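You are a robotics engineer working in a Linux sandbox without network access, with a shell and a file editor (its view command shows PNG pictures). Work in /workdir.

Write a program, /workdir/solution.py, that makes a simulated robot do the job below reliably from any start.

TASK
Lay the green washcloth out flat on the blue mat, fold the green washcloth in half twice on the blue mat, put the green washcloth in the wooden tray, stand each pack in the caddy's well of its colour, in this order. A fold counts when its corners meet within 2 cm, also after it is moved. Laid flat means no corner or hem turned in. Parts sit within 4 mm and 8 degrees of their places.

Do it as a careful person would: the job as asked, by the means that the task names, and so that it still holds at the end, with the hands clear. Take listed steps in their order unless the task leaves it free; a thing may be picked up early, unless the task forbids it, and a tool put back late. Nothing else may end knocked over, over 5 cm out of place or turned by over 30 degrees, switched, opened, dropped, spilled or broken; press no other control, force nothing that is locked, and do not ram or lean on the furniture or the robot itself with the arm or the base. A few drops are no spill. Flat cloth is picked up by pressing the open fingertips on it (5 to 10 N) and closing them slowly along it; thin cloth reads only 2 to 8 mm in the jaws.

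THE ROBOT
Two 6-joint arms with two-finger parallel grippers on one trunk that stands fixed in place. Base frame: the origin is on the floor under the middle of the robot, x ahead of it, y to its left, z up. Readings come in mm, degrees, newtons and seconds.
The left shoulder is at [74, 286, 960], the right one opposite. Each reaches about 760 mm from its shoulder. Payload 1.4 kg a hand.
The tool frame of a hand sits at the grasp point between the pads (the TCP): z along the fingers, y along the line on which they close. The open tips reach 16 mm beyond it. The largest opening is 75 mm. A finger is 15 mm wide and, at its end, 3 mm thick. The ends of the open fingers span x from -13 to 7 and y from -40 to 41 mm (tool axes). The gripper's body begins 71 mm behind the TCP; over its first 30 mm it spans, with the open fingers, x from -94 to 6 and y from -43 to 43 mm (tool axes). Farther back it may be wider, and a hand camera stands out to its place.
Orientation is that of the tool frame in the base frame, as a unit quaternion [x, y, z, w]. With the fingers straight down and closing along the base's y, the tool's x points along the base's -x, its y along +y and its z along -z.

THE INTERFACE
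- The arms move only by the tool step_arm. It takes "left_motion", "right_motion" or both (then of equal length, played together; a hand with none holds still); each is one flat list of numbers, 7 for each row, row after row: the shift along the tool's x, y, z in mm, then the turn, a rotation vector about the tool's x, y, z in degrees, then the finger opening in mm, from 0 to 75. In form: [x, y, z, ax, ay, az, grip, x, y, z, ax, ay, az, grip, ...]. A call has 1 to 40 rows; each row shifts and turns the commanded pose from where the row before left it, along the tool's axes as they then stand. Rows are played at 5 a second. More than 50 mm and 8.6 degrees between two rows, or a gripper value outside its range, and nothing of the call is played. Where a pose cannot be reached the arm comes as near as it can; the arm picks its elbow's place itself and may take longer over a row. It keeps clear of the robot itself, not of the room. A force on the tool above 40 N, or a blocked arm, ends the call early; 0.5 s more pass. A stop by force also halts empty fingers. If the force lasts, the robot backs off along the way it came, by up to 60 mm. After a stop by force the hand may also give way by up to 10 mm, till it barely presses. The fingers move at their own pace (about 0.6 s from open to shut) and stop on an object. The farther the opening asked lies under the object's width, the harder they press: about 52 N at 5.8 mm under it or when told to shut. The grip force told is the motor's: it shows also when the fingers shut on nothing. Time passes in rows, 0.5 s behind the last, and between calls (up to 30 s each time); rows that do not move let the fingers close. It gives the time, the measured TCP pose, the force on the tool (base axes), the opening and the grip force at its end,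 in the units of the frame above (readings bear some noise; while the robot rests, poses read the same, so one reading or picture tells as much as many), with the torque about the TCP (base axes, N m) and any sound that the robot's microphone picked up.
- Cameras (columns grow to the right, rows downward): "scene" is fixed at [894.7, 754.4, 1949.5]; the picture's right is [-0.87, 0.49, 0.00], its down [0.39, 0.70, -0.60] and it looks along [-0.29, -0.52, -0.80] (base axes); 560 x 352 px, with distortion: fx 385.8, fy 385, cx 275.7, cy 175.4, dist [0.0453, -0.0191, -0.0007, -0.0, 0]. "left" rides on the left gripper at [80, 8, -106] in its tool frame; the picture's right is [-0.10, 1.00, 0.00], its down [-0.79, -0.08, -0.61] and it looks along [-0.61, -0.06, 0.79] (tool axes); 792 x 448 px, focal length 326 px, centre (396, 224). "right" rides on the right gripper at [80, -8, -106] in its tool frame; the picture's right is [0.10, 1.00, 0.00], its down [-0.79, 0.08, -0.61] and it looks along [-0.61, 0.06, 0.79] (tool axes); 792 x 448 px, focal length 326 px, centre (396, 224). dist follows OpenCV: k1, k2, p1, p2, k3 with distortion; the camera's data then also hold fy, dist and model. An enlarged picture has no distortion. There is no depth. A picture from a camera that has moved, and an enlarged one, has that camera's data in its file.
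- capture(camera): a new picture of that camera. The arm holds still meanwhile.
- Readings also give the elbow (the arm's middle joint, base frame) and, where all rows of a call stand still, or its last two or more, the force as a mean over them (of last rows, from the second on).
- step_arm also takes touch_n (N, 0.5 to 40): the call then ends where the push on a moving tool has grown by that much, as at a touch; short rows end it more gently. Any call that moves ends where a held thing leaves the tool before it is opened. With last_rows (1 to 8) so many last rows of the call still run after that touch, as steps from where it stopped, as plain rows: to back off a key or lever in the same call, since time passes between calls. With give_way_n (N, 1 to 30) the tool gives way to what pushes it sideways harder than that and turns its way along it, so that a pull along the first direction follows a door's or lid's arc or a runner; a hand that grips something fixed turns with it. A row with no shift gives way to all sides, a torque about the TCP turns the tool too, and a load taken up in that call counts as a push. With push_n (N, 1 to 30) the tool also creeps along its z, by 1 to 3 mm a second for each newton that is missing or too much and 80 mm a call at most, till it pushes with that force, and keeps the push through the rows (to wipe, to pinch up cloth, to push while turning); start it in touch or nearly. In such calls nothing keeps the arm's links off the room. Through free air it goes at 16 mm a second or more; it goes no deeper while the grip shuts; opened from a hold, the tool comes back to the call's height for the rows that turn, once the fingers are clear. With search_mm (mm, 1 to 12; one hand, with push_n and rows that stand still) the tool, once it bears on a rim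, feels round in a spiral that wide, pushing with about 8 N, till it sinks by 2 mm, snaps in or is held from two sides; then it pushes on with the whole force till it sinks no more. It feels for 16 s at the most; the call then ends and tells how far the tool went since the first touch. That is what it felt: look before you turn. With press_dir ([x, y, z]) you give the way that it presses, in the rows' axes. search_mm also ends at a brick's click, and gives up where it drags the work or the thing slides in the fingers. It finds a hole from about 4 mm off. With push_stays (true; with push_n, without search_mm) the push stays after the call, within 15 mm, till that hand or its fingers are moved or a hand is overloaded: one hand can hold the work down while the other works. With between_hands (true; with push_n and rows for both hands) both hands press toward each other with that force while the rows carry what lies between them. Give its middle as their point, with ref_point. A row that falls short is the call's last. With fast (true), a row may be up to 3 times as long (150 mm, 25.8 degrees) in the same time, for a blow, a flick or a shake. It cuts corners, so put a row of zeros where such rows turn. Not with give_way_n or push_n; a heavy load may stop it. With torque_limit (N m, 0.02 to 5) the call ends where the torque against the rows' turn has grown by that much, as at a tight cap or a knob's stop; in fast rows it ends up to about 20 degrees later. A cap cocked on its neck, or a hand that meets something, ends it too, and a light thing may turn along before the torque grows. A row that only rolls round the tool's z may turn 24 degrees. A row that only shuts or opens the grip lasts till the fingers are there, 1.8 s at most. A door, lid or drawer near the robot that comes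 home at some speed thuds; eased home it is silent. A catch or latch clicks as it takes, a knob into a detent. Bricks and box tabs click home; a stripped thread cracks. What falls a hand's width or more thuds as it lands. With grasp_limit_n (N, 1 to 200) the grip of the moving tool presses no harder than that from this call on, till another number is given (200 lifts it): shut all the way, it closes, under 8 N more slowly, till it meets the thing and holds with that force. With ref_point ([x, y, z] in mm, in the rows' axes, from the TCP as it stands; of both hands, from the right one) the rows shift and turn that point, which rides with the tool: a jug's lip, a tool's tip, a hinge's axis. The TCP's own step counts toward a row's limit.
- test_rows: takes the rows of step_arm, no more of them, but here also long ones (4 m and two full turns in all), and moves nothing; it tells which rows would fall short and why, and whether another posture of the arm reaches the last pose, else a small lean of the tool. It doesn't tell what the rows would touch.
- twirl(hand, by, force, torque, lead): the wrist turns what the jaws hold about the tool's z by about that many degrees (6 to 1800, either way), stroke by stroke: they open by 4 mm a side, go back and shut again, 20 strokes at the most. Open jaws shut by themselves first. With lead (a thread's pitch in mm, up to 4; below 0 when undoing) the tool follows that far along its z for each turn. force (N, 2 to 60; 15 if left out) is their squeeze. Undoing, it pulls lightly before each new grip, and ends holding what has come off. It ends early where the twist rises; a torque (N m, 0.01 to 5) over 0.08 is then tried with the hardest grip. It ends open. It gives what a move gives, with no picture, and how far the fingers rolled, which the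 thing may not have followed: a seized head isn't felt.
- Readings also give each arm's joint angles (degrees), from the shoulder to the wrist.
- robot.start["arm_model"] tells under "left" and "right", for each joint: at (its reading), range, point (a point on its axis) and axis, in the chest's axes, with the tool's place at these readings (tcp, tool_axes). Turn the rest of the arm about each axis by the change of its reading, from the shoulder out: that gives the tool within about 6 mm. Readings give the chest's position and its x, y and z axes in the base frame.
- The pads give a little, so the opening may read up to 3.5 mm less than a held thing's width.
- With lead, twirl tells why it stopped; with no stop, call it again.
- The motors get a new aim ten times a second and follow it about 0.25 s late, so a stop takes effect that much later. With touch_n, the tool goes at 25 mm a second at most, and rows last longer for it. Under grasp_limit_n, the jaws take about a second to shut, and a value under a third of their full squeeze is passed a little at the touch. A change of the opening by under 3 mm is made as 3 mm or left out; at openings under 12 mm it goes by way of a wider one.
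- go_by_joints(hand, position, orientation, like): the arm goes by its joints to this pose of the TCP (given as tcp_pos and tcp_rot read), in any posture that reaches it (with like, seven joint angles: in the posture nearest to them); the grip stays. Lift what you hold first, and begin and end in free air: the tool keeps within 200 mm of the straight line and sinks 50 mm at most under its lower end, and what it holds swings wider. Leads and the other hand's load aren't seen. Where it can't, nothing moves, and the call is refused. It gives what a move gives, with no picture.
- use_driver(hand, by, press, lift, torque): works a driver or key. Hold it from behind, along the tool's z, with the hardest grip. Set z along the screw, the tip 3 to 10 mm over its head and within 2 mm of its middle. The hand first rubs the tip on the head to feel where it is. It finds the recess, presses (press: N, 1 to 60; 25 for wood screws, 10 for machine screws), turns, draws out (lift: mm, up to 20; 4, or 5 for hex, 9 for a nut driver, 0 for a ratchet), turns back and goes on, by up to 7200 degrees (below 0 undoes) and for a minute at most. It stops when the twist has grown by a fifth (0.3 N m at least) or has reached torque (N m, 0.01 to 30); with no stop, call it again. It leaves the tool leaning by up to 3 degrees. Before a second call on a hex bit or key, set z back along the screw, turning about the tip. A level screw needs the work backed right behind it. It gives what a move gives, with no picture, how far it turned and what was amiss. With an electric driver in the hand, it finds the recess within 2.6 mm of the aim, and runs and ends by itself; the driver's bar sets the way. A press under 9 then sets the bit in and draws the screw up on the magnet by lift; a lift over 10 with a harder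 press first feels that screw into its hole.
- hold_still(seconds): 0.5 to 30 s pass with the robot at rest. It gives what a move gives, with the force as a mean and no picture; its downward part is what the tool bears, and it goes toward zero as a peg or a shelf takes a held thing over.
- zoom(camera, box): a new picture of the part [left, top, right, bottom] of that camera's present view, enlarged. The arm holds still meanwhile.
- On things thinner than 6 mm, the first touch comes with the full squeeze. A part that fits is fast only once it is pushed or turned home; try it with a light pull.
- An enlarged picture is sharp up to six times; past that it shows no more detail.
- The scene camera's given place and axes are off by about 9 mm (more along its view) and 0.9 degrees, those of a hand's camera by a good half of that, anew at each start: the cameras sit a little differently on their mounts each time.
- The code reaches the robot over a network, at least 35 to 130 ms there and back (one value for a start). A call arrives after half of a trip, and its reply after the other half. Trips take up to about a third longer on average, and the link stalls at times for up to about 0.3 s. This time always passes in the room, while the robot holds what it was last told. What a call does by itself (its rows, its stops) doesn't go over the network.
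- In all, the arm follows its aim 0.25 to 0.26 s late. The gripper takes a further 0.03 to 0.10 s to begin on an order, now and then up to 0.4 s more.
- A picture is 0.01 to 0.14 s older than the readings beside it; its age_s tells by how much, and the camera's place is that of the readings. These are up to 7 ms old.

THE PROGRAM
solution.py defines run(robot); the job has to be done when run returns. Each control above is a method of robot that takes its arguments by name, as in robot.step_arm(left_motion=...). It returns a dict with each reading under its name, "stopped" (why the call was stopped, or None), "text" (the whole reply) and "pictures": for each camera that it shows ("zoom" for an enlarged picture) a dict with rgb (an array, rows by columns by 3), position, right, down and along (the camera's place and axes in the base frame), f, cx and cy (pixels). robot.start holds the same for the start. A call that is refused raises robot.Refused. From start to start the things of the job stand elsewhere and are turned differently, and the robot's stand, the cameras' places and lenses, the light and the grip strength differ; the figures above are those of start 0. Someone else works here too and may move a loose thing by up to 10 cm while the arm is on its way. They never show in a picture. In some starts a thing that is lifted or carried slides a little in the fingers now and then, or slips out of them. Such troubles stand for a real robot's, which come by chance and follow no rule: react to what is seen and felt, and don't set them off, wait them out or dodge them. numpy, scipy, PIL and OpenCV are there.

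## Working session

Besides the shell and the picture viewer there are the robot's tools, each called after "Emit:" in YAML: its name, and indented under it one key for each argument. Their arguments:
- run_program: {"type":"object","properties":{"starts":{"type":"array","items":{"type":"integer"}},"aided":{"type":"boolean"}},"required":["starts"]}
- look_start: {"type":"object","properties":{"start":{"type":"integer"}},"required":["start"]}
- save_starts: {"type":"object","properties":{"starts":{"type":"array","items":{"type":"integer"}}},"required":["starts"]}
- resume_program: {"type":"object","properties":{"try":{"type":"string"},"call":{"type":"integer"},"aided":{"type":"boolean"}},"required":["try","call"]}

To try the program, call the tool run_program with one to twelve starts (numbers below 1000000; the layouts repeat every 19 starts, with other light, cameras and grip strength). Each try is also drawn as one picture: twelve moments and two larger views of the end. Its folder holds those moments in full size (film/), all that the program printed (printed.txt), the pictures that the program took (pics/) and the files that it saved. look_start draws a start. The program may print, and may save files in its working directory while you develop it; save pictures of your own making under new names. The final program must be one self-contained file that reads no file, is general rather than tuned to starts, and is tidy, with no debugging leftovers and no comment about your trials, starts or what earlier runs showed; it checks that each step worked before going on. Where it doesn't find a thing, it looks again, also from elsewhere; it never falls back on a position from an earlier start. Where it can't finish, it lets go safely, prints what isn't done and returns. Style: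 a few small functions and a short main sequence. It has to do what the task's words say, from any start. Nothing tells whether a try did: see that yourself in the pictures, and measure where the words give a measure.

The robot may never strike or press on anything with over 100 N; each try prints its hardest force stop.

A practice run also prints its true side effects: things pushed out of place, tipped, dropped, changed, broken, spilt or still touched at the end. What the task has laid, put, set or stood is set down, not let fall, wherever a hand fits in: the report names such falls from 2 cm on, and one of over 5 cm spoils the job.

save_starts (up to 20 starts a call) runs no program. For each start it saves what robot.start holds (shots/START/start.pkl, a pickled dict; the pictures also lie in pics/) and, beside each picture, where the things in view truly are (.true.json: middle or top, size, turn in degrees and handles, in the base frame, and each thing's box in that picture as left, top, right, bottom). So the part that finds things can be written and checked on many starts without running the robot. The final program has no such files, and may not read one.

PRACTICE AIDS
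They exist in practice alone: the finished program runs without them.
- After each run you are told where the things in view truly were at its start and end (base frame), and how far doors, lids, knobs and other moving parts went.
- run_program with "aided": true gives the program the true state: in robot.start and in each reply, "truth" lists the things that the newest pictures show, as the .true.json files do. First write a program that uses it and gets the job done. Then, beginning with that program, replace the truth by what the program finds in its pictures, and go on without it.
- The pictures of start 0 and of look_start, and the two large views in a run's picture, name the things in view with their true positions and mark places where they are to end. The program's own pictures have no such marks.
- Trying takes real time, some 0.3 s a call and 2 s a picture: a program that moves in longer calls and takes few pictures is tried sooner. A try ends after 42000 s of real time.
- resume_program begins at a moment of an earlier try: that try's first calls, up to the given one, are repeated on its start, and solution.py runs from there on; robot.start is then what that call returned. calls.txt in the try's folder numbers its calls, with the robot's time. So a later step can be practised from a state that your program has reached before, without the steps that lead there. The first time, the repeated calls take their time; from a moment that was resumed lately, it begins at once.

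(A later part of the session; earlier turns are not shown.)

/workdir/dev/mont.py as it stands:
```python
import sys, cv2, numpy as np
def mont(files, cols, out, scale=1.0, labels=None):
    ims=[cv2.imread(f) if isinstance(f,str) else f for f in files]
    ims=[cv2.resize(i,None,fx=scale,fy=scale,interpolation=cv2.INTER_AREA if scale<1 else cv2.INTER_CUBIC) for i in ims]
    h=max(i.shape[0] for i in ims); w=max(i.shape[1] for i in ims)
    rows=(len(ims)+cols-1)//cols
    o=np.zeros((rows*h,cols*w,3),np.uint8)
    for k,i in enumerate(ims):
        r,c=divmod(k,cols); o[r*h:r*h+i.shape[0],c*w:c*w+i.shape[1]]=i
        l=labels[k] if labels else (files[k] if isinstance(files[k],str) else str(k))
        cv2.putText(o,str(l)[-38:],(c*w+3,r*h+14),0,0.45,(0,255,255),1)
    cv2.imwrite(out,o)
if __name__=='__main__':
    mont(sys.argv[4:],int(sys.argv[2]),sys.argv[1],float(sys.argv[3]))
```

```bash
cd /workdir; cat > dev/kin0.py <<'E'
import numpy as np, pickle
from scipy.spatial.transform import Rotation as Rot
def fk_poe(m,q):
    R=np.eye(3); p=np.zeros(3); pts=[]
    for a,pt,ax,qq in zip(m['at'],m['point'],m['axis'],q):
        pt=np.array(pt); ax=np.array(ax); pts.append(R@pt+p)
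        if not ax.any(): continue
        r=Rot.from_rotvec(ax/np.linalg.norm(ax)*np.radians(qq-a)).as_matrix()
        p=p+R@(pt-r@pt); R=R@r
    return R@np.array(m['tcp'])+p, R@np.array(m['tool_axes']).T, pts
for i in (0,1,5):
  s=pickle.load(open(f'shots/{i}/start.pkl','rb'))
  for h in ('left','right'):
    m=s['arm_model'][h]
    p,R,pts=fk_poe(m,[0,0,0,90,90,90,0])
    print(h,p.round(1),R.round(3).tolist(),[x.round(1).tolist() for x in pts], m['range'])
  for c,p in s['pictures'].items():
    if c=='scene': continue
    R=Rot.from_quat(s[c+'_tcp_rot']).as_matrix()
    print(c,R.T@(p['position']-s[c+'_tcp_pos']),(R.T@np.array([p['right'],p['down'],p['along']]).T).T.round(3).tolist(),p['f'],p['cx'],p['cy'],p['rgb'].shape, p.get('dist'))
for i in range(19):
  s=pickle.load(open(f'shots/{i}/start.pkl','rb'))
  print(i,[(c,p['f'],p['cx'],p['cy'],p['rgb'].shape[:2],p.get('dist')) for c,p in s['pictures'].items()])
E
python3 dev/kin0.py
```

```text
left [281.  300.   83.7] [[-1.0, -0.0, -0.0], [0.0, 1.0, -0.0], [0.0, -0.0, -1.0]] [[60.0, 300.0, -40.9], [80.0, 299.9, 0.0], [80.0, 299.9, 0.0], [80.0, 300.0, 264.0], [325.1, 299.9, 324.0], [364.5, 300.0, 250.0], [325.0, 300.0, 214.7]] [[-148.0, 173.0], [-88.0, 118.0], [0.0, 0.0], [2.0, 175.0], [-88.0, 88.0], [2.0, 178.0], [-118.0, 118.0]]
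right [ 281.  -300.    83.6] [[-1.0, 0.0, -0.0], [0.0, 1.0, -0.0], [0.0, -0.0, -1.0]] [[60.0, -300.0, -40.9], [80.0, -300.0, 0.0], [80.0, -300.0, 0.0], [80.0, -299.9, 264.0], [325.0, -300.0, 324.0], [364.5, -300.0, 249.9], [325.0, -300.0, 214.7]] [[-148.0, 173.0], [-88.0, 118.0], [0.0, 0.0], [2.0, 175.0], [-88.0, 88.0], [2.0, 178.0], [-118.0, 118.0]]
right [  79.1587808    -7.63973285 -106.43130134] [[0.1, 0.995, 0.0], [-0.786, 0.079, -0.613], [-0.61, 0.061, 0.79]] 326.2 396.0 224.0 (448, 792, 3) None
left [  78.98115145    8.67731756 -106.15974697] [[-0.095, 0.995, 0.002], [-0.786, -0.074, -0.614], [-0.611, -0.06, 0.789]] 326.2 396.0 224.0 (448, 792, 3) None
left [280.9 300.   83.7] [[-1.0, 0.0, 0.0], [-0.0, 1.0, -0.0], [-0.0, -0.0, -1.0]] [[60.0, 300.0, -40.9], [80.1, 300.0, 0.0], [80.1, 300.0, 0.0], [80.0, 299.9, 264.0], [325.0, 300.0, 324.0], [364.5, 300.0, 250.0], [325.0, 300.0, 214.7]] [[-148.0, 173.0], [-88.0, 118.0], [0.0, 0.0], [2.0, 175.0], [-88.0, 88.0], [2.0, 178.0], [-118.0, 118.0]]
right [ 281.1 -300.1   83.7] [[-1.0, 0.0, -0.0], [0.0, 1.0, -0.0], [0.0, -0.0, -1.0]] [[60.0, -300.0, -40.9], [80.0, -300.0, 0.0], [80.0, -300.0, 0.0], [80.0, -300.0, 264.0], [325.0, -300.0, 323.9], [364.5, -300.0, 250.0], [325.0, -300.1, 214.7]] [[-148.0, 173.0], [-88.0, 118.0], [0.0, 0.0], [2.0, 175.0], [-88.0, 88.0], [2.0, 178.0], [-118.0, 118.0]]
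right [  80.04523652   -7.76190235 -106.77777382] [[0.099, 0.995, -0.0], [-0.787, 0.078, -0.611], [-0.608, 0.061, 0.791]] 326.2 396.0 224.0 (448, 792, 3) None
left [  81.0088017     7.76108232 -106.32718208] [[-0.096, 0.995, -0.001], [-0.787, -0.077, -0.612], [-0.61, -0.058, 0.791]] 326.2 396.0 224.0 (448, 792, 3) None
left [281.  300.   83.7] [[-1.0, 0.0, -0.0], [0.0, 1.0, -0.0], [0.0, -0.0, -1.0]] [[60.0, 300.0, -40.9], [80.0, 299.9, 0.0], [80.0, 299.9, 0.0], [80.0, 300.0, 264.0], [325.0, 300.0, 324.0], [364.5, 300.0, 250.0], [325.0, 300.0, 214.7]] [[-148.0, 173.0], [-88.0, 118.0], [0.0, 0.0], [2.0, 175.0], [-88.0, 88.0], [2.0, 178.0], [-118.0, 118.0]]
right [ 281.  -300.    83.7] [[-1.0, -0.0, 0.0], [-0.0, 1.0, 0.0], [-0.0, 0.0, -1.0]] [[60.0, -300.0, -40.9], [80.0, -299.9, -0.0], [80.0, -299.9, -0.0], [80.0, -300.0, 264.0], [325.0, -300.0, 324.0], [364.5, -300.0, 250.0], [325.0, -300.0, 214.7]] [[-148.0, 173.0], [-88.0, 118.0], [0.0, 0.0], [2.0, 175.0], [-88.0, 88.0], [2.0, 178.0], [-118.0, 118.0]]
right [  79.93168119   -7.44059407 -106.64752178] [[0.097, 0.995, -0.001], [-0.787, 0.076, -0.612], [-0.609, 0.06, 0.791]] 326.2 396.0 224.0 (448, 792, 3) None
left [  80.62323011    8.13062896 -105.93114575] [[-0.097, 0.995, -0.0], [-0.787, -0.077, -0.612], [-0.609, -0.059, 0.791]] 326.2 396.0 224.0 (448, 792, 3) None
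0 [('scene', 385.8, 275.7, 175.4, (352, 560), array([ 0.0453, -0.0191, -0.0007, -0.    ,  0.    ])), ('right', 326.2, 396.0, 224.0, (448, 792), None), ('left', 326.2, 396.0, 224.0, (448, 792), None)]
1 [('scene', 274.1, 275.7, 175.4, (352, 560), array([ 0.0453, -0.0191, -0.0007, -0.    ,  0.    ])), ('right', 326.2, 396.0, 224.0, (448, 792), None), ('left', 326.2, 396.0, 224.0, (448, 792), None)]
2 [('scene', 312.7, 275.7, 175.4, (352, 560), array([ 0.0453, -0.0191, -0.0007, -0.    ,  0.    ])), ('right', 326.2, 396.0, 224.0, (448, 792), None), ('left', 326.2, 396.0, 224.0, (448, 792), None)]
3 [('scene', 295.2, 275.7, 175.4, (352, 560), array([ 0.0453, -0.0191, -0.0007, -0.    ,  0.    ])), ('right', 326.2, 396.0, 224.0, (448, 792), None), ('left', 326.2, 396.0, 224.0, (448, 792), None)]
4 [('scene', 287.9, 275.7, 175.4, (352, 560), array([ 0.0453, -0.0191, -0.0007, -0.    ,  0.    ])), ('right', 326.2, 396.0, 224.0, (448, 792), None), ('left', 326.2, 396.0, 224.0, (448, 792), None)]
5 [('scene', 362.7, 275.7, 175.4, (352, 560), array([ 0.0453, -0.0191, -0.0007, -0.    ,  0.    ])), ('right', 326.2, 396.0, 224.0, (448, 792), None), ('left', 326.2, 396.0, 224.0, (448, 792), None)]
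6 [('scene', 326.3, 275.7, 175.4, (352, 560), array([ 0.0453, -0.0191, -0.0007, -0.    ,  0.    ])), ('right', 326.2, 396.0, 224.0, (448, 792), None), ('left', 326.2, 396.0, 224.0, (448, 792), None)]
7 [('scene', 311.6, 275.7, 175.4, (352, 560), array([ 0.0453, -0.0191, -0.0007, -0.    ,  0.    ])), ('right', 326.2, 396.0, 224.0, (448, 792), None), ('left', 326.2, 396.0, 224.0, (448, 792), None)]
8 [('scene', 300.0, 275.7, 175.4, (352, 560), array([ 0.0453, -0.0191, -0.0007, -0.    ,  0.    ])), ('right', 326.2, 396.0, 224.0, (448, 792), None), ('left', 326.2, 396.0, 224.0, (448, 792), None)]
9 [('scene', 294.3, 275.7, 175.4, (352, 560), array([ 0.0453, -0.0191, -0.0007, -0.    ,  0.    ])), ('right', 326.2, 396.0, 224.0, (448, 792), None), ('left', 326.2, 396.0, 224.0, (448, 792), None)]
10 [('scene', 467.7, 275.7, 175.4, (352, 560), array([ 0.0453, -0.0191, -0.0007, -0.    ,  0.    ])), ('right', 326.2, 396.0, 224.0, (448, 792), None), ('left', 326.2, 396.0, 224.0, (448, 792), None)]
11 [('scene', 451.4, 275.7, 175.4, (352, 560), array([ 0.0453, -0.0191, -0.0007, -0.    ,  0.    ])), ('right', 326.2, 396.0, 224.0, (448, 792), None), ('left', 326.2, 396.0, 224.0, (448, 792), None)]
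12 [('scene', 399.1, 275.7, 175.4, (352, 560), array([ 0.0453, -0.0191, -0.0007, -0.    ,  0.    ])), ('right', 326.2, 396.0, 224.0, (448, 792), None), ('left', 326.2, 396.0, 224.0, (448, 792), None)]
13 [('scene', 411.4, 275.7, 175.4, (352, 560), array([ 0.0453, -0.0191, -0.0007, -0.    ,  0.    ])), ('right', 326.2, 396.0, 224.0, (448, 792), None), ('left', 326.2, 396.0, 224.0, (448, 792), None)]
14 [('scene', 387.7, 275.7, 175.4, (352, 560), array([ 0.0453, -0.0191, -0.0007, -0.    ,  0.    ])), ('right', 326.2, 396.0, 224.0, (448, 792), None), ('left', 326.2, 396.0, 224.0, (448, 792), None)]
15 [('scene', 286.3, 275.7, 175.4, (352, 560), array([ 0.0453, -0.0191, -0.0007, -0.    ,  0.    ])), ('right', 326.2, 396.0, 224.0, (448, 792), None), ('left', 326.2, 396.0, 224.0, (448, 792), None)]
16 [('scene', 282.4, 275.7, 175.4, (352, 560), array([ 0.0453, -0.0191, -0.0007, -0.    ,  0.    ])), ('right', 326.2, 396.0, 224.0, (448, 792), None), ('left', 326.2, 396.0, 224.0, (448, 792), None)]
17 [('scene', 276.3, 275.7, 175.4, (352, 560), array([ 0.0453, -0.0191, -0.0007, -0.    ,  0.    ])), ('right', 326.2, 396.0, 224.0, (448, 792), None), ('left', 326.2, 396.0, 224.0, (448, 792), None)]
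18 [('scene', 276.1, 275.7, 175.4, (352, 560), array([ 0.0453, -0.0191, -0.0007, -0.    ,  0.    ])), ('right', 326.2, 396.0, 224.0, (448, 792), None), ('left', 326.2, 396.0, 224.0, (448, 792), None)]
```

```bash
cd /workdir; mkdir -p src; cat > dev/kin.py <<'E'
import numpy as np
from scipy.spatial.transform import Rotation as Rot
SIDE={'left':1,'right':-1}
LIM=np.array([[-148,173],[-88,118],[2,175],[-88,88],[2,178],[-118,118.]])
def Rz(a):
    c,s=np.cos(a),np.sin(a); return np.array([[c,-s,0],[s,c,0],[0,0,1]])
def Ry(a):
    c,s=np.cos(a),np.sin(a); return np.array([[c,0,s],[0,1,0],[-s,0,c]])
def Rx(a):
    c,s=np.cos(a),np.sin(a); return np.array([[1,0,0],[0,c,-s],[0,s,c]])
def fk(h,q,all=False):
    s=SIDE[h]; a=np.radians(q)
    R=Rz(-s*a[0]); p=np.array([60,300*s,960.])+R@[20,0,0]; P=[p];Rs=[R]
    R=R@Ry(a[1]); p=p+R@[0,0,264]; P.append(p);Rs.append(R)
    R=R@Ry(a[2]); p=p+R@[-60,0,245]; P.append(p);Rs.append(R)
    R=R@Ry(a[3]); p=p+R@[0,0,74]; P.append(p);Rs.append(R)
    R=R@Rx(-s*(a[4]-np.pi/2));Rs.append(R)
    R=R@Rz(-s*a[5]); p=p+R@[44,0,166.3];Rs.append(R)
    return (p,R,P,Rs) if all else (p,R)
def ik(h,p,R):
    s=SIDE[h]
    w=p-R@[44,0,166.3]-[60,300*s,960.]
    az=np.arctan2(w[1],w[0]); M=Rz(-az)@R
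    pitch=np.arctan2(M[0,2],M[2,2])%(2*np.pi)
    N=Ry(-pitch)@M
    b=np.arctan2(-N[1,2],N[2,2]); K=Rx(-b)@N; c=np.arctan2(K[1,0],K[0,0])
    r=np.hypot(w[0],w[1])-20-74*np.sin(pitch); z=w[2]-74*np.cos(pitch)
    L=np.hypot(245,60); d=np.hypot(r,z)
    ce=(d*d-264**2-L*L)/(2*264*L)
    if abs(ce)>1: return None
    e=np.arccos(ce); q2=np.arctan2(r,z)-np.arctan2(L*np.sin(e),264+L*np.cos(e)); q3=e+np.arctan2(60,245)
    return np.degrees([-s*az,q2,q3,pitch-q2-q3,np.pi/2-s*b,-s*c])
def ori(yaw,tilt=0,side=0):
    return Rz(np.radians(yaw))@Ry(np.radians(180-tilt))@Rx(np.radians(side))
def ok(q,m=3):
    return q is not None and (q>LIM[:,0]+m).all() and (q<LIM[:,1]-m).all() and q[2]>30
if __name__=='__main__':
    import pickle
    from kin0 import fk_poe
    s=pickle.load(open('shots/0/start.pkl','rb'))
    for h in SIDE:
        for t in range(3):
            q=np.array([20,30,80,50,70,30])+np.random.uniform(-20,20,6)
            p,R,_=fk_poe(s['arm_model'][h],[q[0],q[1],0,*q[2:]]); p=p+[0,0,960]
            p2,R2=fk(h,q); print(np.abs(p-p2).max().round(2),np.abs(R-R2).max().round(4),(ik(h,p2,R2)-q).round(3))
    for z in (756,830,950,1050):
      print('z',z)
      for yaw in (0,30,60,90,120,150,180):
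        out=[]
        for tilt in (-45,-30,-15,0,10,20,30,40,50):
            rs=[r for r in range(200,800,5) if ok(ik('left',np.array([60+r,300,z]),ori(yaw,tilt)))]
            out.append(f'{tilt}:{min(rs) if rs else 0}-{max(rs) if rs else 0}')
        print(yaw,' '.join(out))
E
python3 dev/kin.py | tail -38
```

```text
0.06 0.0001 [ 0. -0.  0. -0.  0.  0.]
0.05 0.0002 [ 0.  0. -0.  0.  0.  0.]
0.05 0.0002 [ 0. -0.  0. -0.  0. -0.]
0.06 0.0002 [ 0. -0.  0. -0.  0. -0.]
0.07 0.0002 [ 0.  0.  0. -0.  0.  0.]
0.07 0.0002 [ 0. -0.  0. -0. -0.  0.]
z 756
0 -45:200-270 -30:200-350 -15:200-425 0:200-485 10:200-525 20:200-570 30:200-610 40:240-650 50:275-685
30 -45:200-290 -30:200-365 -15:200-435 0:200-490 10:200-525 20:200-565 30:200-600 40:215-635 50:245-665
60 -45:200-365 -30:200-425 -15:200-470 0:200-505 10:200-525 20:200-545 30:200-565 40:200-585 50:200-600
90 -45:200-485 -30:200-505 -15:200-520 0:200-525 10:200-525 20:200-525 30:200-520 40:205-515 50:335-500
120 -45:200-605 -30:200-590 -15:200-575 0:200-455 10:0-0 20:0-0 30:0-0 40:0-0 50:0-0
150 -45:0-0 -30:0-0 -15:0-0 0:0-0 10:0-0 20:0-0 30:0-0 40:0-0 50:0-0
180 -45:0-0 -30:0-0 -15:0-0 0:0-0 10:0-0 20:0-0 30:0-0 40:0-0 50:0-0
z 830
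0 -45:200-230 -30:200-315 -15:200-400 0:200-475 10:200-515 20:200-555 30:200-600 40:200-645 50:255-680
30 -45:200-255 -30:200-335 -15:200-415 0:200-480 10:200-515 20:200-550 30:200-590 40:200-625 50:210-660
60 -45:200-330 -30:200-400 -15:200-455 0:200-495 10:200-515 20:200-535 30:200-555 40:200-575 50:200-595
90 -45:200-480 -30:200-500 -15:200-510 0:200-515 10:200-515 20:200-515 30:200-510 40:205-505 50:335-485
120 -45:200-605 -30:200-590 -15:200-565 0:200-455 10:0-0 20:0-0 30:0-0 40:0-0 50:0-0
150 -45:0-0 -30:0-0 -15:0-0 0:0-0 10:0-0 20:0-0 30:0-0 40:0-0 50:0-0
180 -45:0-0 -30:0-0 -15:0-0 0:0-0 10:0-0 20:0-0 30:0-0 40:0-0 50:0-0
z 950
0 -45:0-0 -30:0-0 -15:200-280 0:200-405 10:200-470 20:200-515 30:200-560 40:200-610 50:200-650
30 -45:0-0 -30:0-0 -15:200-300 0:200-410 10:200-470 20:200-510 30:200-550 40:200-590 50:200-630
60 -45:0-0 -30:200-260 -15:200-360 0:200-425 10:200-460 20:200-490 30:200-515 40:200-535 50:200-560
90 -45:200-395 -30:200-430 -15:200-445 0:200-445 10:200-445 20:200-440 30:200-425 40:205-400 50:0-0
120 -45:200-585 -30:200-555 -15:200-525 0:200-455 10:0-0 20:0-0 30:0-0 40:0-0 50:0-0
150 -45:200-210 -30:0-0 -15:0-0 0:0-0 10:0-0 20:0-0 30:0-0 40:0-0 50:0-0
180 -45:0-0 -30:0-0 -15:0-0 0:0-0 10:0-0 20:0-0 30:0-0 40:0-0 50:0-0
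z 1050
0 -45:0-0 -30:0-0 -15:0-0 0:0-0 10:200-330 20:200-440 30:200-500 40:200-550 50:200-600
30 -45:0-0 -30:0-0 -15:0-0 0:0-0 10:205-310 20:200-425 30:200-485 40:200-530 50:200-575
60 -45:0-0 -30:0-0 -15:0-0 0:0-0 10:0-0 20:220-345 30:205-415 40:205-465 50:220-500
90 -45:0-0 -30:0-0 -15:0-0 0:0-0 10:0-0 20:0-0 30:0-0 40:0-0 50:0-0
120 -45:225-540 -30:230-480 -15:265-375 0:0-0 10:0-0 20:0-0 30:0-0 40:0-0 50:0-0
150 -45:200-210 -30:0-0 -15:0-0 0:0-0 10:0-0 20:0-0 30:0-0 40:0-0 50:0-0
180 -45:0-0 -30:0-0 -15:0-0 0:0-0 10:0-0 20:0-0 30:0-0 40:0-0 50:0-0
```

```bash
cd /workdir; cat > dev/base0.py <<'E'
import time, sys, json, pickle
sys.path.insert(0,'/workdir/dev')
E
sed -n '1,/^if __name__/p' dev/kin.py | grep -v '^if __name__' >> dev/base0.py
cat >> dev/base0.py <<'E'
class B:
    def __init__(s,robot):
        s.r=robot; s.last=robot.start
        s.cmd={h:s.meas(h) for h in SIDE}; s.grip={h:min(75,robot.start[h+'_gripper_width']) for h in SIDE}
    def meas(s,h): return np.array(s.last[h+'_tcp_pos'],float),Rot.from_quat(s.last[h+'_tcp_rot']).as_matrix()
    def show(s,tag,hs=SIDE):
        for h in hs:
            p,R=s.meas(h); cp,cR=s.cmd[h]; L=s.last
            print(tag,h,'t',L['clock'],'p',p,'err',(p-cp).round(1),Rot.from_matrix(R@cR.T).as_rotvec(degrees=True).round(1),'F',L[h+'_force'],'w',L[h+'_gripper_width'],L[h+'_finger_force'],L['stopped'])
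    def go(s,tg,step=30,hold=0,tag='',**kw):
        n=1
        for h,(p,R,g) in tg.items():
            cp,cR=s.cmd[h]
            n=max(n,int(np.ceil(np.linalg.norm(np.array(p)-cp)/step)),int(np.ceil(np.degrees(Rot.from_matrix(cR.T@R).magnitude())/7)))
        a={}
        for h,(p,R,g) in tg.items():
            cp,cR=s.cmd[h]; rv=Rot.from_matrix(cR.T@R).as_rotvec()/n; d=(np.array(p)-cp)/n; rows=[]
            if g is not None: s.grip[h]=g
            for i in range(n):
                rows+=[*(cR.T@d),*np.degrees(rv),s.grip[h]]; cR=cR@Rot.from_rotvec(rv).as_matrix()
            rows+=[0,0,0,0,0,0,s.grip[h]]*hold
            a[h+'_motion']=[float(x) for x in rows]; s.cmd[h]=(np.array(p,float),R)
        t=time.time(); s.last=s.r.step_arm(**a,**kw); s.show(f'{tag} n={n} rt={time.time()-t:.1f}',tg)
        return s.last
E
cat dev/base0.py > solution.py; cat >> solution.py <<'E'
def run(robot):
    b=B(robot); print([k for k in dir(robot) if k[0]!='_'])
    r=b.go({'left':([380,280,930],ori(0,0),75),'right':([400,-400,960],ori(0,10),75)})
    print(r['text']); print(r.keys(), r['pictures'].keys())
    for i in range(3):
        b.go({h:(*b.cmd[h],75) for h in SIDE},tag='still')
    t=time.time()
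    p=robot.capture(camera='left'); print(p['text'],time.time()-t)
    p=robot.capture(camera='right')
    p=robot.zoom(camera='left',box=[250,100,550,300]); print(p['text'],time.time()-t,{a:(b_ if a!='rgb' else b_.shape) for a,b_ in p['pictures']['zoom'].items()})
    p=robot.zoom(camera='scene',box=[260,200,350,275]); print(p['text'],{a:(b_ if a!='rgb' else b_.shape) for a,b_ in p['pictures']['zoom'].items()})
    p=robot.zoom(camera='scene',box=[155,80,260,160])
    b.go({'left':([420,240,900],ori(0,-10),75),'right':([520,-410,930],ori(-10,5),75)},hold=2)
    robot.capture(camera='left');robot.capture(camera='right')
    robot.zoom(camera='right',box=[250,100,550,300])
    b.go({'left':([420,240,900],ori(0,-10),0),'right':([520,-410,930],ori(-10,5),0)},hold=4)
    robot.capture(camera='left');robot.capture(camera='right')
    print(robot.test_rows(left_motion=[-300,0,0,0,0,0,75])['text'])
    robot.capture(camera='scene')
E
```

```text
(no output)
```

Emit:
run_program:
  starts: [0]
  aided: true

```text
start 0: the program ran to its end; ended at 10 s after 18 calls; force stops 0; side effects: none; picture: runs/002_start0/film.png
truly, at the start (base frame, mm): green washcloth middle [509.0, 242.0, 756.0], its own corners [[581.0, 235.0, 762.0], [576.0, 175.0, 744.0], [522.0, 122.0, 750.0], [416.0, 325.0, 744.0]], 42% lying open; blue mat top [578.0, -100.0, 741.0], turned -90.0 degrees; towel basket top [782.0, 207.0, 745.0], turned -103.0 degrees; baby shampoo bottle middle [371.0, -461.0, 795.0], turned 174.0 degrees; hair rinse bottle middle [669.0, -570.0, 790.0], turned -144.0 degrees; curl spray can middle [480.0, -338.0, 792.0], turned 32.0 degrees; hair butter jar middle [407.0, -554.0, 767.0], turned -141.0 degrees; scalp oil bottle middle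 [413.0, -333.0, 775.0], turned -147.0 degrees; hair foam bottle middle [460.0, -412.0, 782.0], turned -41.0 degrees
truly, at the end (base frame, mm): green washcloth middle [509.0, 242.0, 756.0], its own corners [[581.0, 235.0, 762.0], [576.0, 175.0, 744.0], [522.0, 122.0, 750.0], [416.0, 325.0, 744.0]], 42% lying open; blue mat top [578.0, -100.0, 741.0], turned -90.0 degrees; towel basket top [782.0, 207.0, 745.0], turned -103.0 degrees; baby shampoo bottle middle [371.0, -461.0, 795.0], turned 174.0 degrees; hair rinse bottle middle [669.0, -570.0, 790.0], turned -144.0 degrees; curl spray can middle [480.0, -338.0, 792.0], turned 32.0 degrees; hair butter jar middle [407.0, -554.0, 767.0], turned -141.0 degrees; scalp oil bottle middle [413.0, -333.0, 775.0], turned -147.0 degrees; hair foam bottle middle [460.0, -412.0, 782.0], turned -41.0 degrees; white hair wash caddy middle [638.0, -410.0, 755.0], turned -90.0 degrees; yellow toddler t-shirt middle [597.0, 541.0, 760.0], its own corners (two of the hem, then the upper outer ends) [[552.0, 563.0, 741.0], [584.0, 559.0, 742.0], [535.0, 572.0, 743.0], [627.0, 488.0, 741.0]], the middle of its top edge [604.0, 611.0, 742.0], 28% lying open; wooden tray middle [782.0, 207.0, 760.0], turned -103.0 degrees
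_tcp_pos', 'left_tcp_rot', 'left_force', 'left_torque', 'left_gripper_width', 'left_finger_force', 'left_joint angles', 'left_elbow', 'right_tcp_pos', 'right_tcp_rot', 'right_force', 'right_torque', 'right_gripper_width', 'right_finger_force', 'right_joint angles', 'right_elbow', "left joints allow a turn about the tool's z of", "right joints allow a turn about the tool's z of", 'chest position', 'chest axes', 'truth', 'pictures']) dict_keys([])
still n=1 rt=0.4 left t 3.2 p [374.8 280.3 930.3] err [-5.2  0.3  0.3] [0.3 0.5 0.2] F [-2.5, 0.1, -0.7] w 75.1 0.0 None
still n=1 rt=0.4 right t 3.2 p [ 395.2 -401.8  960.5] err [-4.8 -1.8  0.5] [-0.1  0.5  0.1] F [-0.8, 0.6, -1.2] w 75.1 0.1 None
still n=1 rt=0.4 left t 4.0 p [374.9 280.3 930.3] err [-5.1  0.3  0.3] [0.3 0.5 0.2] F [-2.1, -0.6, -1.2] w 75.1 0.0 None
still n=1 rt=0.4 right t 4.0 p [ 395.3 -401.8  960.6] err [-4.7 -1.8  0.6] [-0.1  0.5  0.1] F [-0.9, 0.8, -1.0] w 75.1 0.1 None
still n=1 rt=0.4 left t 4.8 p [375.  280.3 930.4] err [-5.   0.3  0.4] [0.3 0.5 0.2] F [-0.9, -0.5, -0.4] w 75.1 0.0 None
still n=1 rt=0.4 right t 4.8 p [ 395.4 -401.7  960.6] err [-4.6 -1.7  0.6] [-0.1  0.4  0.1] F [-0.7, 0.7, 0.2] w 75.1 0.0 None
taken 0.4719991683959961
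2.24 times; it has an f, cx and cy of its own 1.4009089469909668 {'position': array([ 296.9,  288. , 1037.5]), 'right': array([0.0926, 0.9957, 0.0044]), 'down': array([ 0.7918, -0.0763,  0.6059]), 'along': array([ 0.6037, -0.0526, -0.7955]), 'f': 730.7, 'cx': 387.0, 'cy': 277.8, 'age_s': 0.102, 'rgb': (448, 792, 3)}
4.67 times; it has an f, cx and cy of its own {'position': array([ 894.7,  754.4, 1949.5]), 'right': array([-0.8715,  0.4904,  0.    ]), 'down': array([ 0.3923,  0.6972, -0.5999]), 'along': array([-0.2942, -0.5229, -0.8   ]), 'f': 1802.6, 'cx': 143.2, 'cy': -115.1, 'age_s': 0.093, 'rgb': (350, 560, 3)}
 n=5 rt=0.9 left t 7.0 p [418.7 243.1 902.1] err [-1.3  3.1  2.1] [ 0.3 -0.5 -0.1] F [-2.1, 1.1, -0.7] w 75.1 0.1 None
 n=5 rt=0.9 right t 7.0 p [ 510.2 -409.1  935.3] err [-9.8  0.9  5.3] [ 0.1 -0.9  1.1] F [-4.0, 0.0, -0.8] w 75.1 0.0 None
 n=1 rt=1.0 left t 9.4 p [418.9 242.5 902.1] err [-1.1  2.5  2.1] [ 0.2 -0.5  0.1] F [-1.7, -0.7, -0.9] w 0.0 40.1 None
 n=1 rt=1.0 right t 9.4 p [ 510.5 -408.8  931.8] err [-9.5  1.2  1.8] [ 0.1 -0.5  0.8] F [-0.1, 0.2, -0.4] w 0.0 40.3 None
left hand would fall short: row 1 (row 1: joint 4 at its end (1 is at the shoulder); short by 260.0 mm and 0.0 degrees; no clear posture reaches the last pose from here)
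```

```bash
cd /workdir; ls -R runs/002_start0 | head -70; head -c 3000 runs/002_start0/printed.txt; cat runs/002_start0/calls.txt | cut -c1-200
```

```text
runs/002_start0:
calls.txt
film
film.png
pics
printed.txt
solution.py

runs/002_start0/film:
00_0s.png
01_0s.png
02_5s.png
03_5s.png
04_5s.png
05_5s.png
06_10s.png
07_10s.png
08_10s.png
09_10s.png
10_10s.png
11_10s.png

runs/002_start0/pics:
000_left.json
000_left.png
000_right.json
000_right.png
000_scene.json
000_scene.png
005_left.json
005_left.png
006_right.json
006_right.png
008_zoom.json
008_zoom.png
009_zoom.json
009_zoom.png
010_zoom.json
010_zoom.png
012_left.json
012_left.png
013_right.json
013_right.png
014_zoom.json
014_zoom.png
016_left.json
016_left.png
017_right.json
017_right.png
019_scene.json
019_scene.png
['Refused', 'start']
 n=9 rt=1.3 left t 2.4 p [374.7 279.9 930.3] err [-5.3 -0.1  0.3] [0.3 0.5 0.1] F [-2.0, 0.1, -0.3] w 75.1 0.0 None
 n=9 rt=1.3 right t 2.4 p [ 395.2 -401.8  960.5] err [-4.8 -1.8  0.5] [-0.1  0.5  0.1] F [-2.2, 0.1, -0.7] w 75.1 0.2 None
clock: 2.4
left_tcp_pos: [374.7, 279.9, 930.3]
left_tcp_rot: [-0.001, 1.0, 0.003, -0.004]
left_force: [-2.0, 0.1, -0.3]
left_torque: [0.01, 0.03, 0.02]
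left_gripper_width: 75.1
left_finger_force: 0.0
left_joint angles: [3.3, 20.4, 0.0, 91.9, 68.3, 90.3, 3.4]
left_elbow: [172.0, 293.0, 1206.9]
right_tcp_pos: [395.2, -401.8, 960.5]
right_tcp_rot: [-0.001, 0.997, -0.001, 0.083]
right_force: [-2.2, 0.1, -0.7]
right_torque: [0.01, 0.0, 0.01]
right_gripper_width: 75.1
right_finger_force: 0.2
right_joint angles: [-16.1, 18.0, 0.0, 87.3, 65.6, 87.5, -16.0]
right_elbow: [157.1, -327.9, 1211.0]
left joints allow a turn about the tool's z of: [120.0, -120.0]
right joints allow a turn about the tool's z of: [140.0, -100.0]
chest position: [0.1, -0.1, 960.1]
chest axes: [[1.0, 0.0, 0.0], [0.0, 1.0, 0.0], [0.0, 0.0, 1.0]]
dict_keys(['stopped', 'text', 'clock', 'left_tcp_pos', 'left_tcp_rot', 'left_force', 'left_torque', 'left_gripper_width', 'left_finger_force', 'left_joint angles', 'left_elbow', 'right_tcp_pos', 'right_tcp_rot', 'right_force', 'right_torque', 'right_gripper_width', 'right_finger_force', 'right_joint angles', 'right_elbow', "left joints allow a turn about the tool's z of", "right joints allow a turn about the tool's z of", 'chest position', 'chest axes', 'truth', 'pictures']) dict_keys([])
still n=1 rt=0.4 left t 3.2 p [374.8 280.3 930.3] err [-5.2  0.3  0.3] [0.3 0.5 0.2] F [-2.5, 0.1, -0.7] w 75.1 0.0 None
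still n=1 rt=0.4 right t 3.2 p [ 395.2 -401.8  960.5] err [-4.8 -1.8  0.5] [-0.1  0.5  0.1] F [-0.8, 0.6, -1.2] w 75.1 0.1 None
still n=1 rt=0.4 left t 4.0 p [374.9 280.3 930.3] err [-5.1  0.3  0.3] [0.3 0.5 0.2] F [-2.1, -0.6, -1.2] w 75.1 0.0 None
still n=1 rt=0.4 right t 4.0 p [ 395.3 -401.8  960.6] err [-4.7 -1.8  0.6] [-0.1  0.5  0.1] F [-0.9, 0.8, -1.0] w 75.1 0.1 None
still n=1 rt=0.4 left t 4.8 p [375.  280.3 930.4] err [-5.   0.3  0.4] [0.3 0.5 0.2] F [-0.9, -0.5, -0.4] w 75.1 0.0 None
still n=1 rt=0.4 right t 4.8 p [ 395.4 -401.7  960.6] err [-4.6 -1.7  0.6] [-0.1  0.4  0.1] F [-0.7, 0.7, 0.2] w 75.1 0.0 None
taken 0.4719991683959961
2.24 times; it has an f, cx and cy of its own 1.4009089469909668 {'position': array([ 296.9,  288. , 1037.5]), 'right': array([0.0926, 0.9957, 0.0044]), 'down': array([ 0.7918, -0.0763,  0.6059]), 'along': array([ 0.6037, -0.0526, -0.7955]), 'f': 730.7, 'cx': 387.0, 'cy': 277.8, 'age_s': 0.102, 'rgb': (448, 792, 3)}
4.67 times; it has an f, cx and cy of its own {'position': array([ 894.7,  754.4, 1949.5]), 'right': array([-0.8715,  0.4904,  0.    ]), 'down': array([ 0.3923,  0.6972, -0.5999]), 'along': array([-0.2942, -0.5229, -0.8   ]), 'f': 1802.6, 'cx': 143.2, 'cy': -115.1, 'age_s': 0.093, 'rgb': (350, 560, 3)}
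 n=5 rt=0.9 left t 7.0 p [418.71 2.4 s step_arm
2 3.2 s step_arm
3 4.0 s step_arm
4 4.8 s step_arm
5 4.9 s capture
6 5.0 s capture
7 5.1 s zoom
8 5.2 s zoom
9 5.3 s zoom
10 7.0 s step_arm
11 7.1 s capture
12 7.2 s capture
13 7.3 s zoom
14 9.4 s step_arm
15 9.4 s capture
16 9.6 s capture
17 9.7 s test_rows
18 9.8 s capture
```

View /workdir/runs/002_start0/film.png

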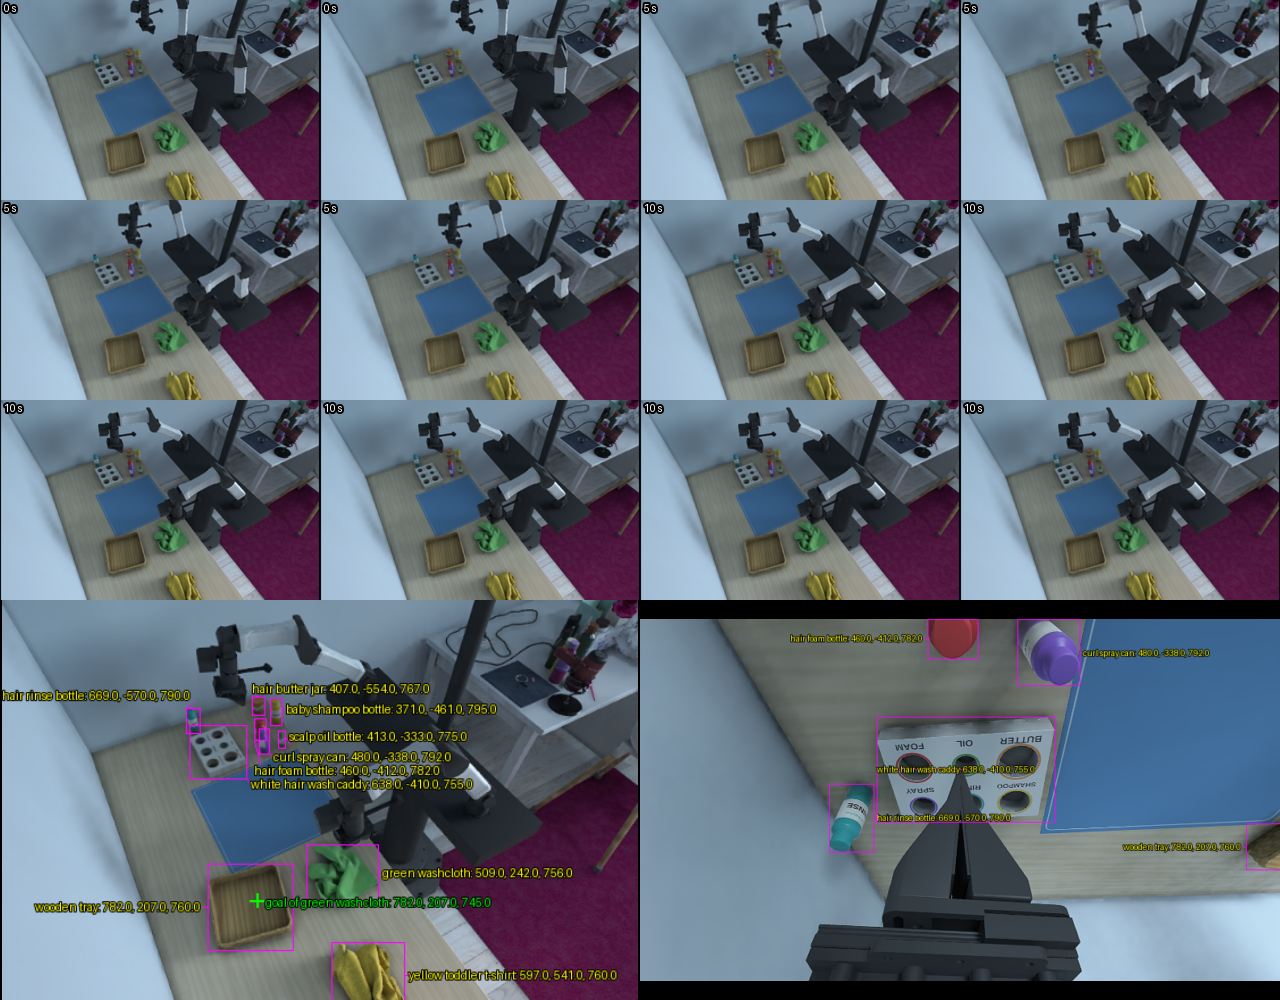

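```bash
cd /workdir; P=runs/002_start0/pics; python3 dev/mont.py dev/m1.png 2 1 $P/005_left.png $P/008_zoom.png $P/009_zoom.png $P/010_zoom.png $P/016_left.png $P/014_zoom.png
```

```text
(no output)
```

View /workdir/dev/m1.png

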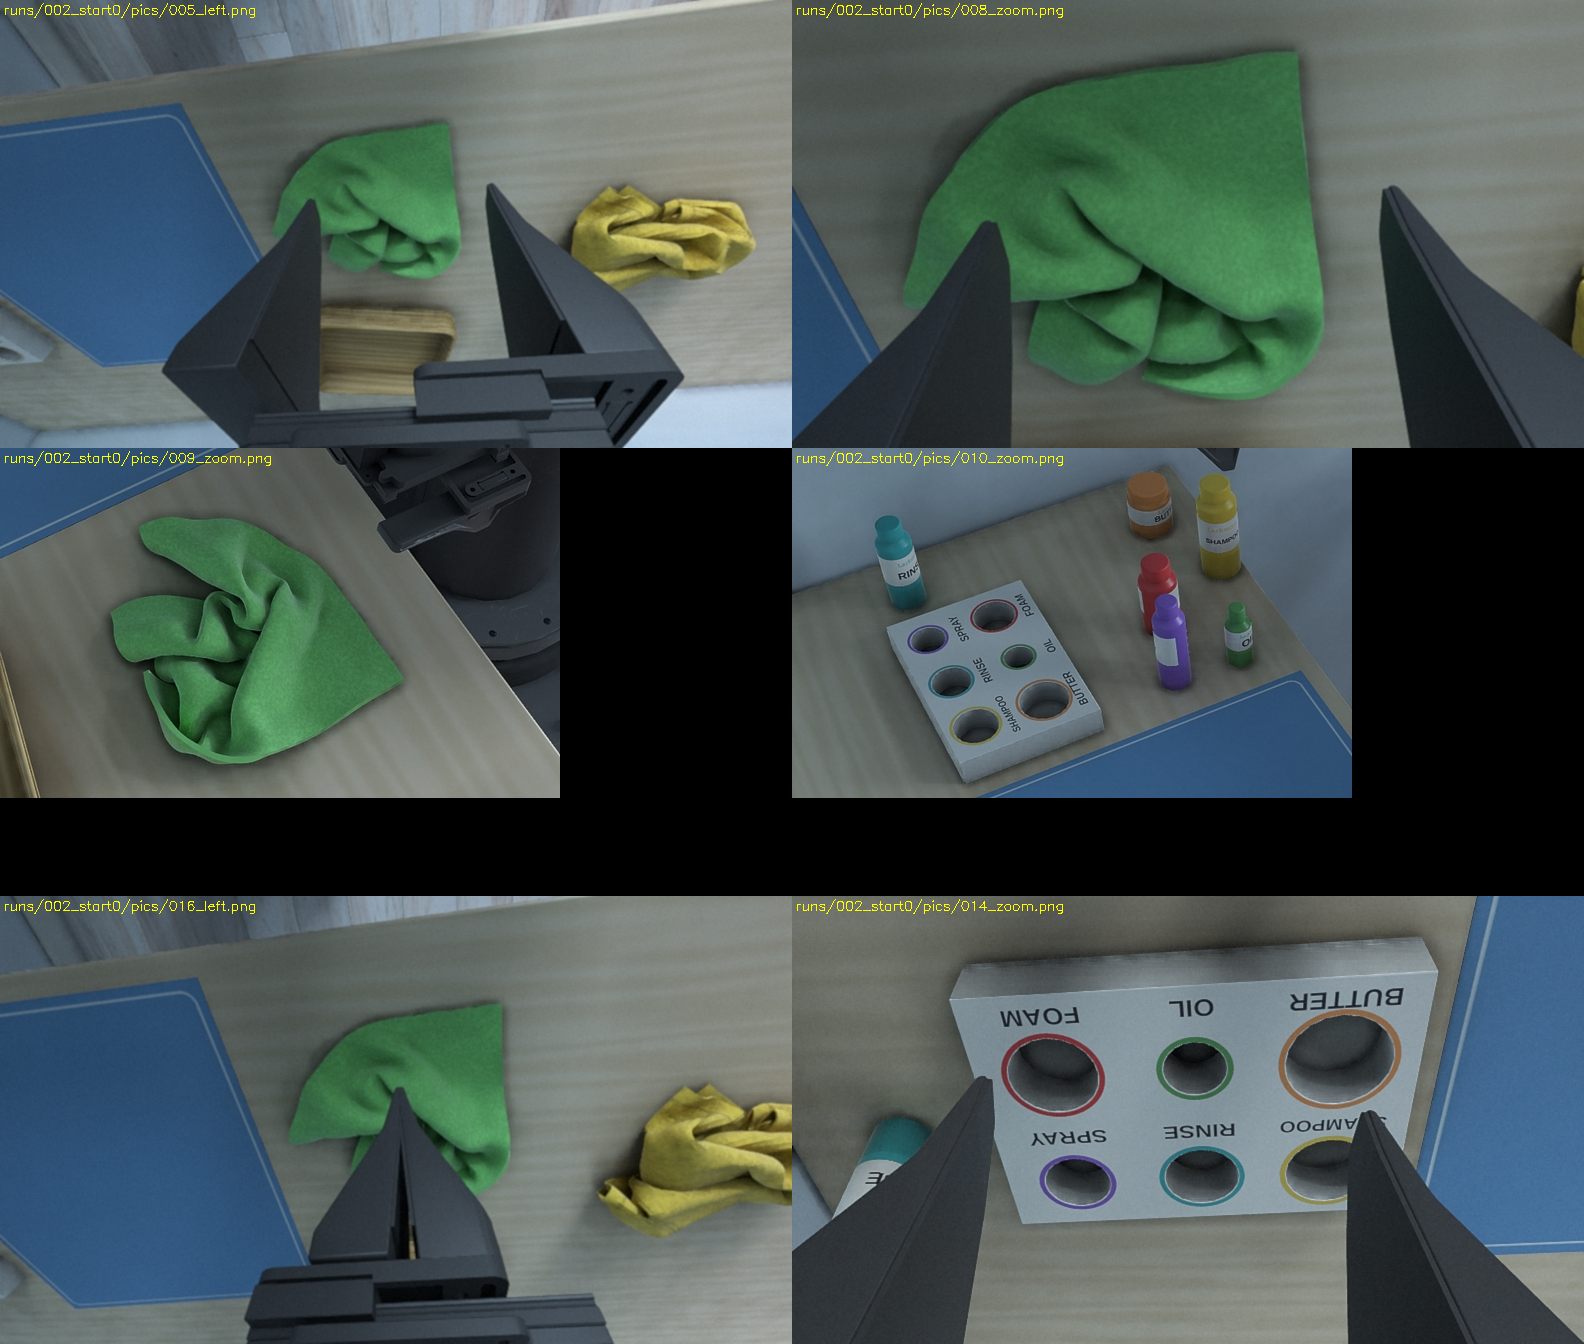

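```bash
cd /workdir; cat dev/base0.py > solution.py; cat >> solution.py <<'E'
def run(robot):
    b=B(robot); rng=np.random.default_rng(1)
    mat=[t for t in robot.start['truth'] if t['name']=='blue mat'][0]['top']
    park={'left':([300,380,1000],ori(0,15),0),'right':([300,-380,1000],ori(0,15),0)}
    b.go(park,step=45)
    log=[]
    for h in SIDE:
        s=SIDE[h]; k=0
        while k<22:
            p=np.array([mat[0]+rng.uniform(-300,0),mat[1]+rng.uniform(-170,220),rng.uniform(830,1030)])
            if p[1]<mat[1]-60 and p[2]<910: continue
            if p[1]>mat[1]+150 and p[2]<860: continue
            if p[0]<260: continue
            R=ori(rng.uniform(-70,70),rng.uniform(-20,30),rng.uniform(-10,10))
            q=ik(h,p,R)
            if not ok(q,6): continue
            c=p+R@[80,8*s,-106]; al=R@[-0.61,-0.06*s,0.79]
            if c[0]<230 or c[2]<900: continue
            up=al+0.25*(R@[0.79,0,0.61])
            hit=c+up*(741-c[2])/up[2]
            if np.linalg.norm(hit[:2]-mat[:2])>110: continue
            cp,cR=b.cmd[h]
            r=b.go({h:(p,R,0)},step=45,hold=1)
            r=robot.capture(camera=h); pic=r['pictures'][h]
            log.append(dict(h=h,pic=pic,read={k_:v for k_,v in b.last.items() if k_ not in('pictures','text','truth')},cmd=b.cmd[h]))
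            if k==0: print(r.keys())
            k+=1
        b.go({h:park[h]},step=45)
    sc=robot.capture(camera='scene')['pictures']['scene']
    pickle.dump(dict(log=log,mat=mat,scene=sc),open('cal.pkl','wb'))
E
```

```text
(no output)
```

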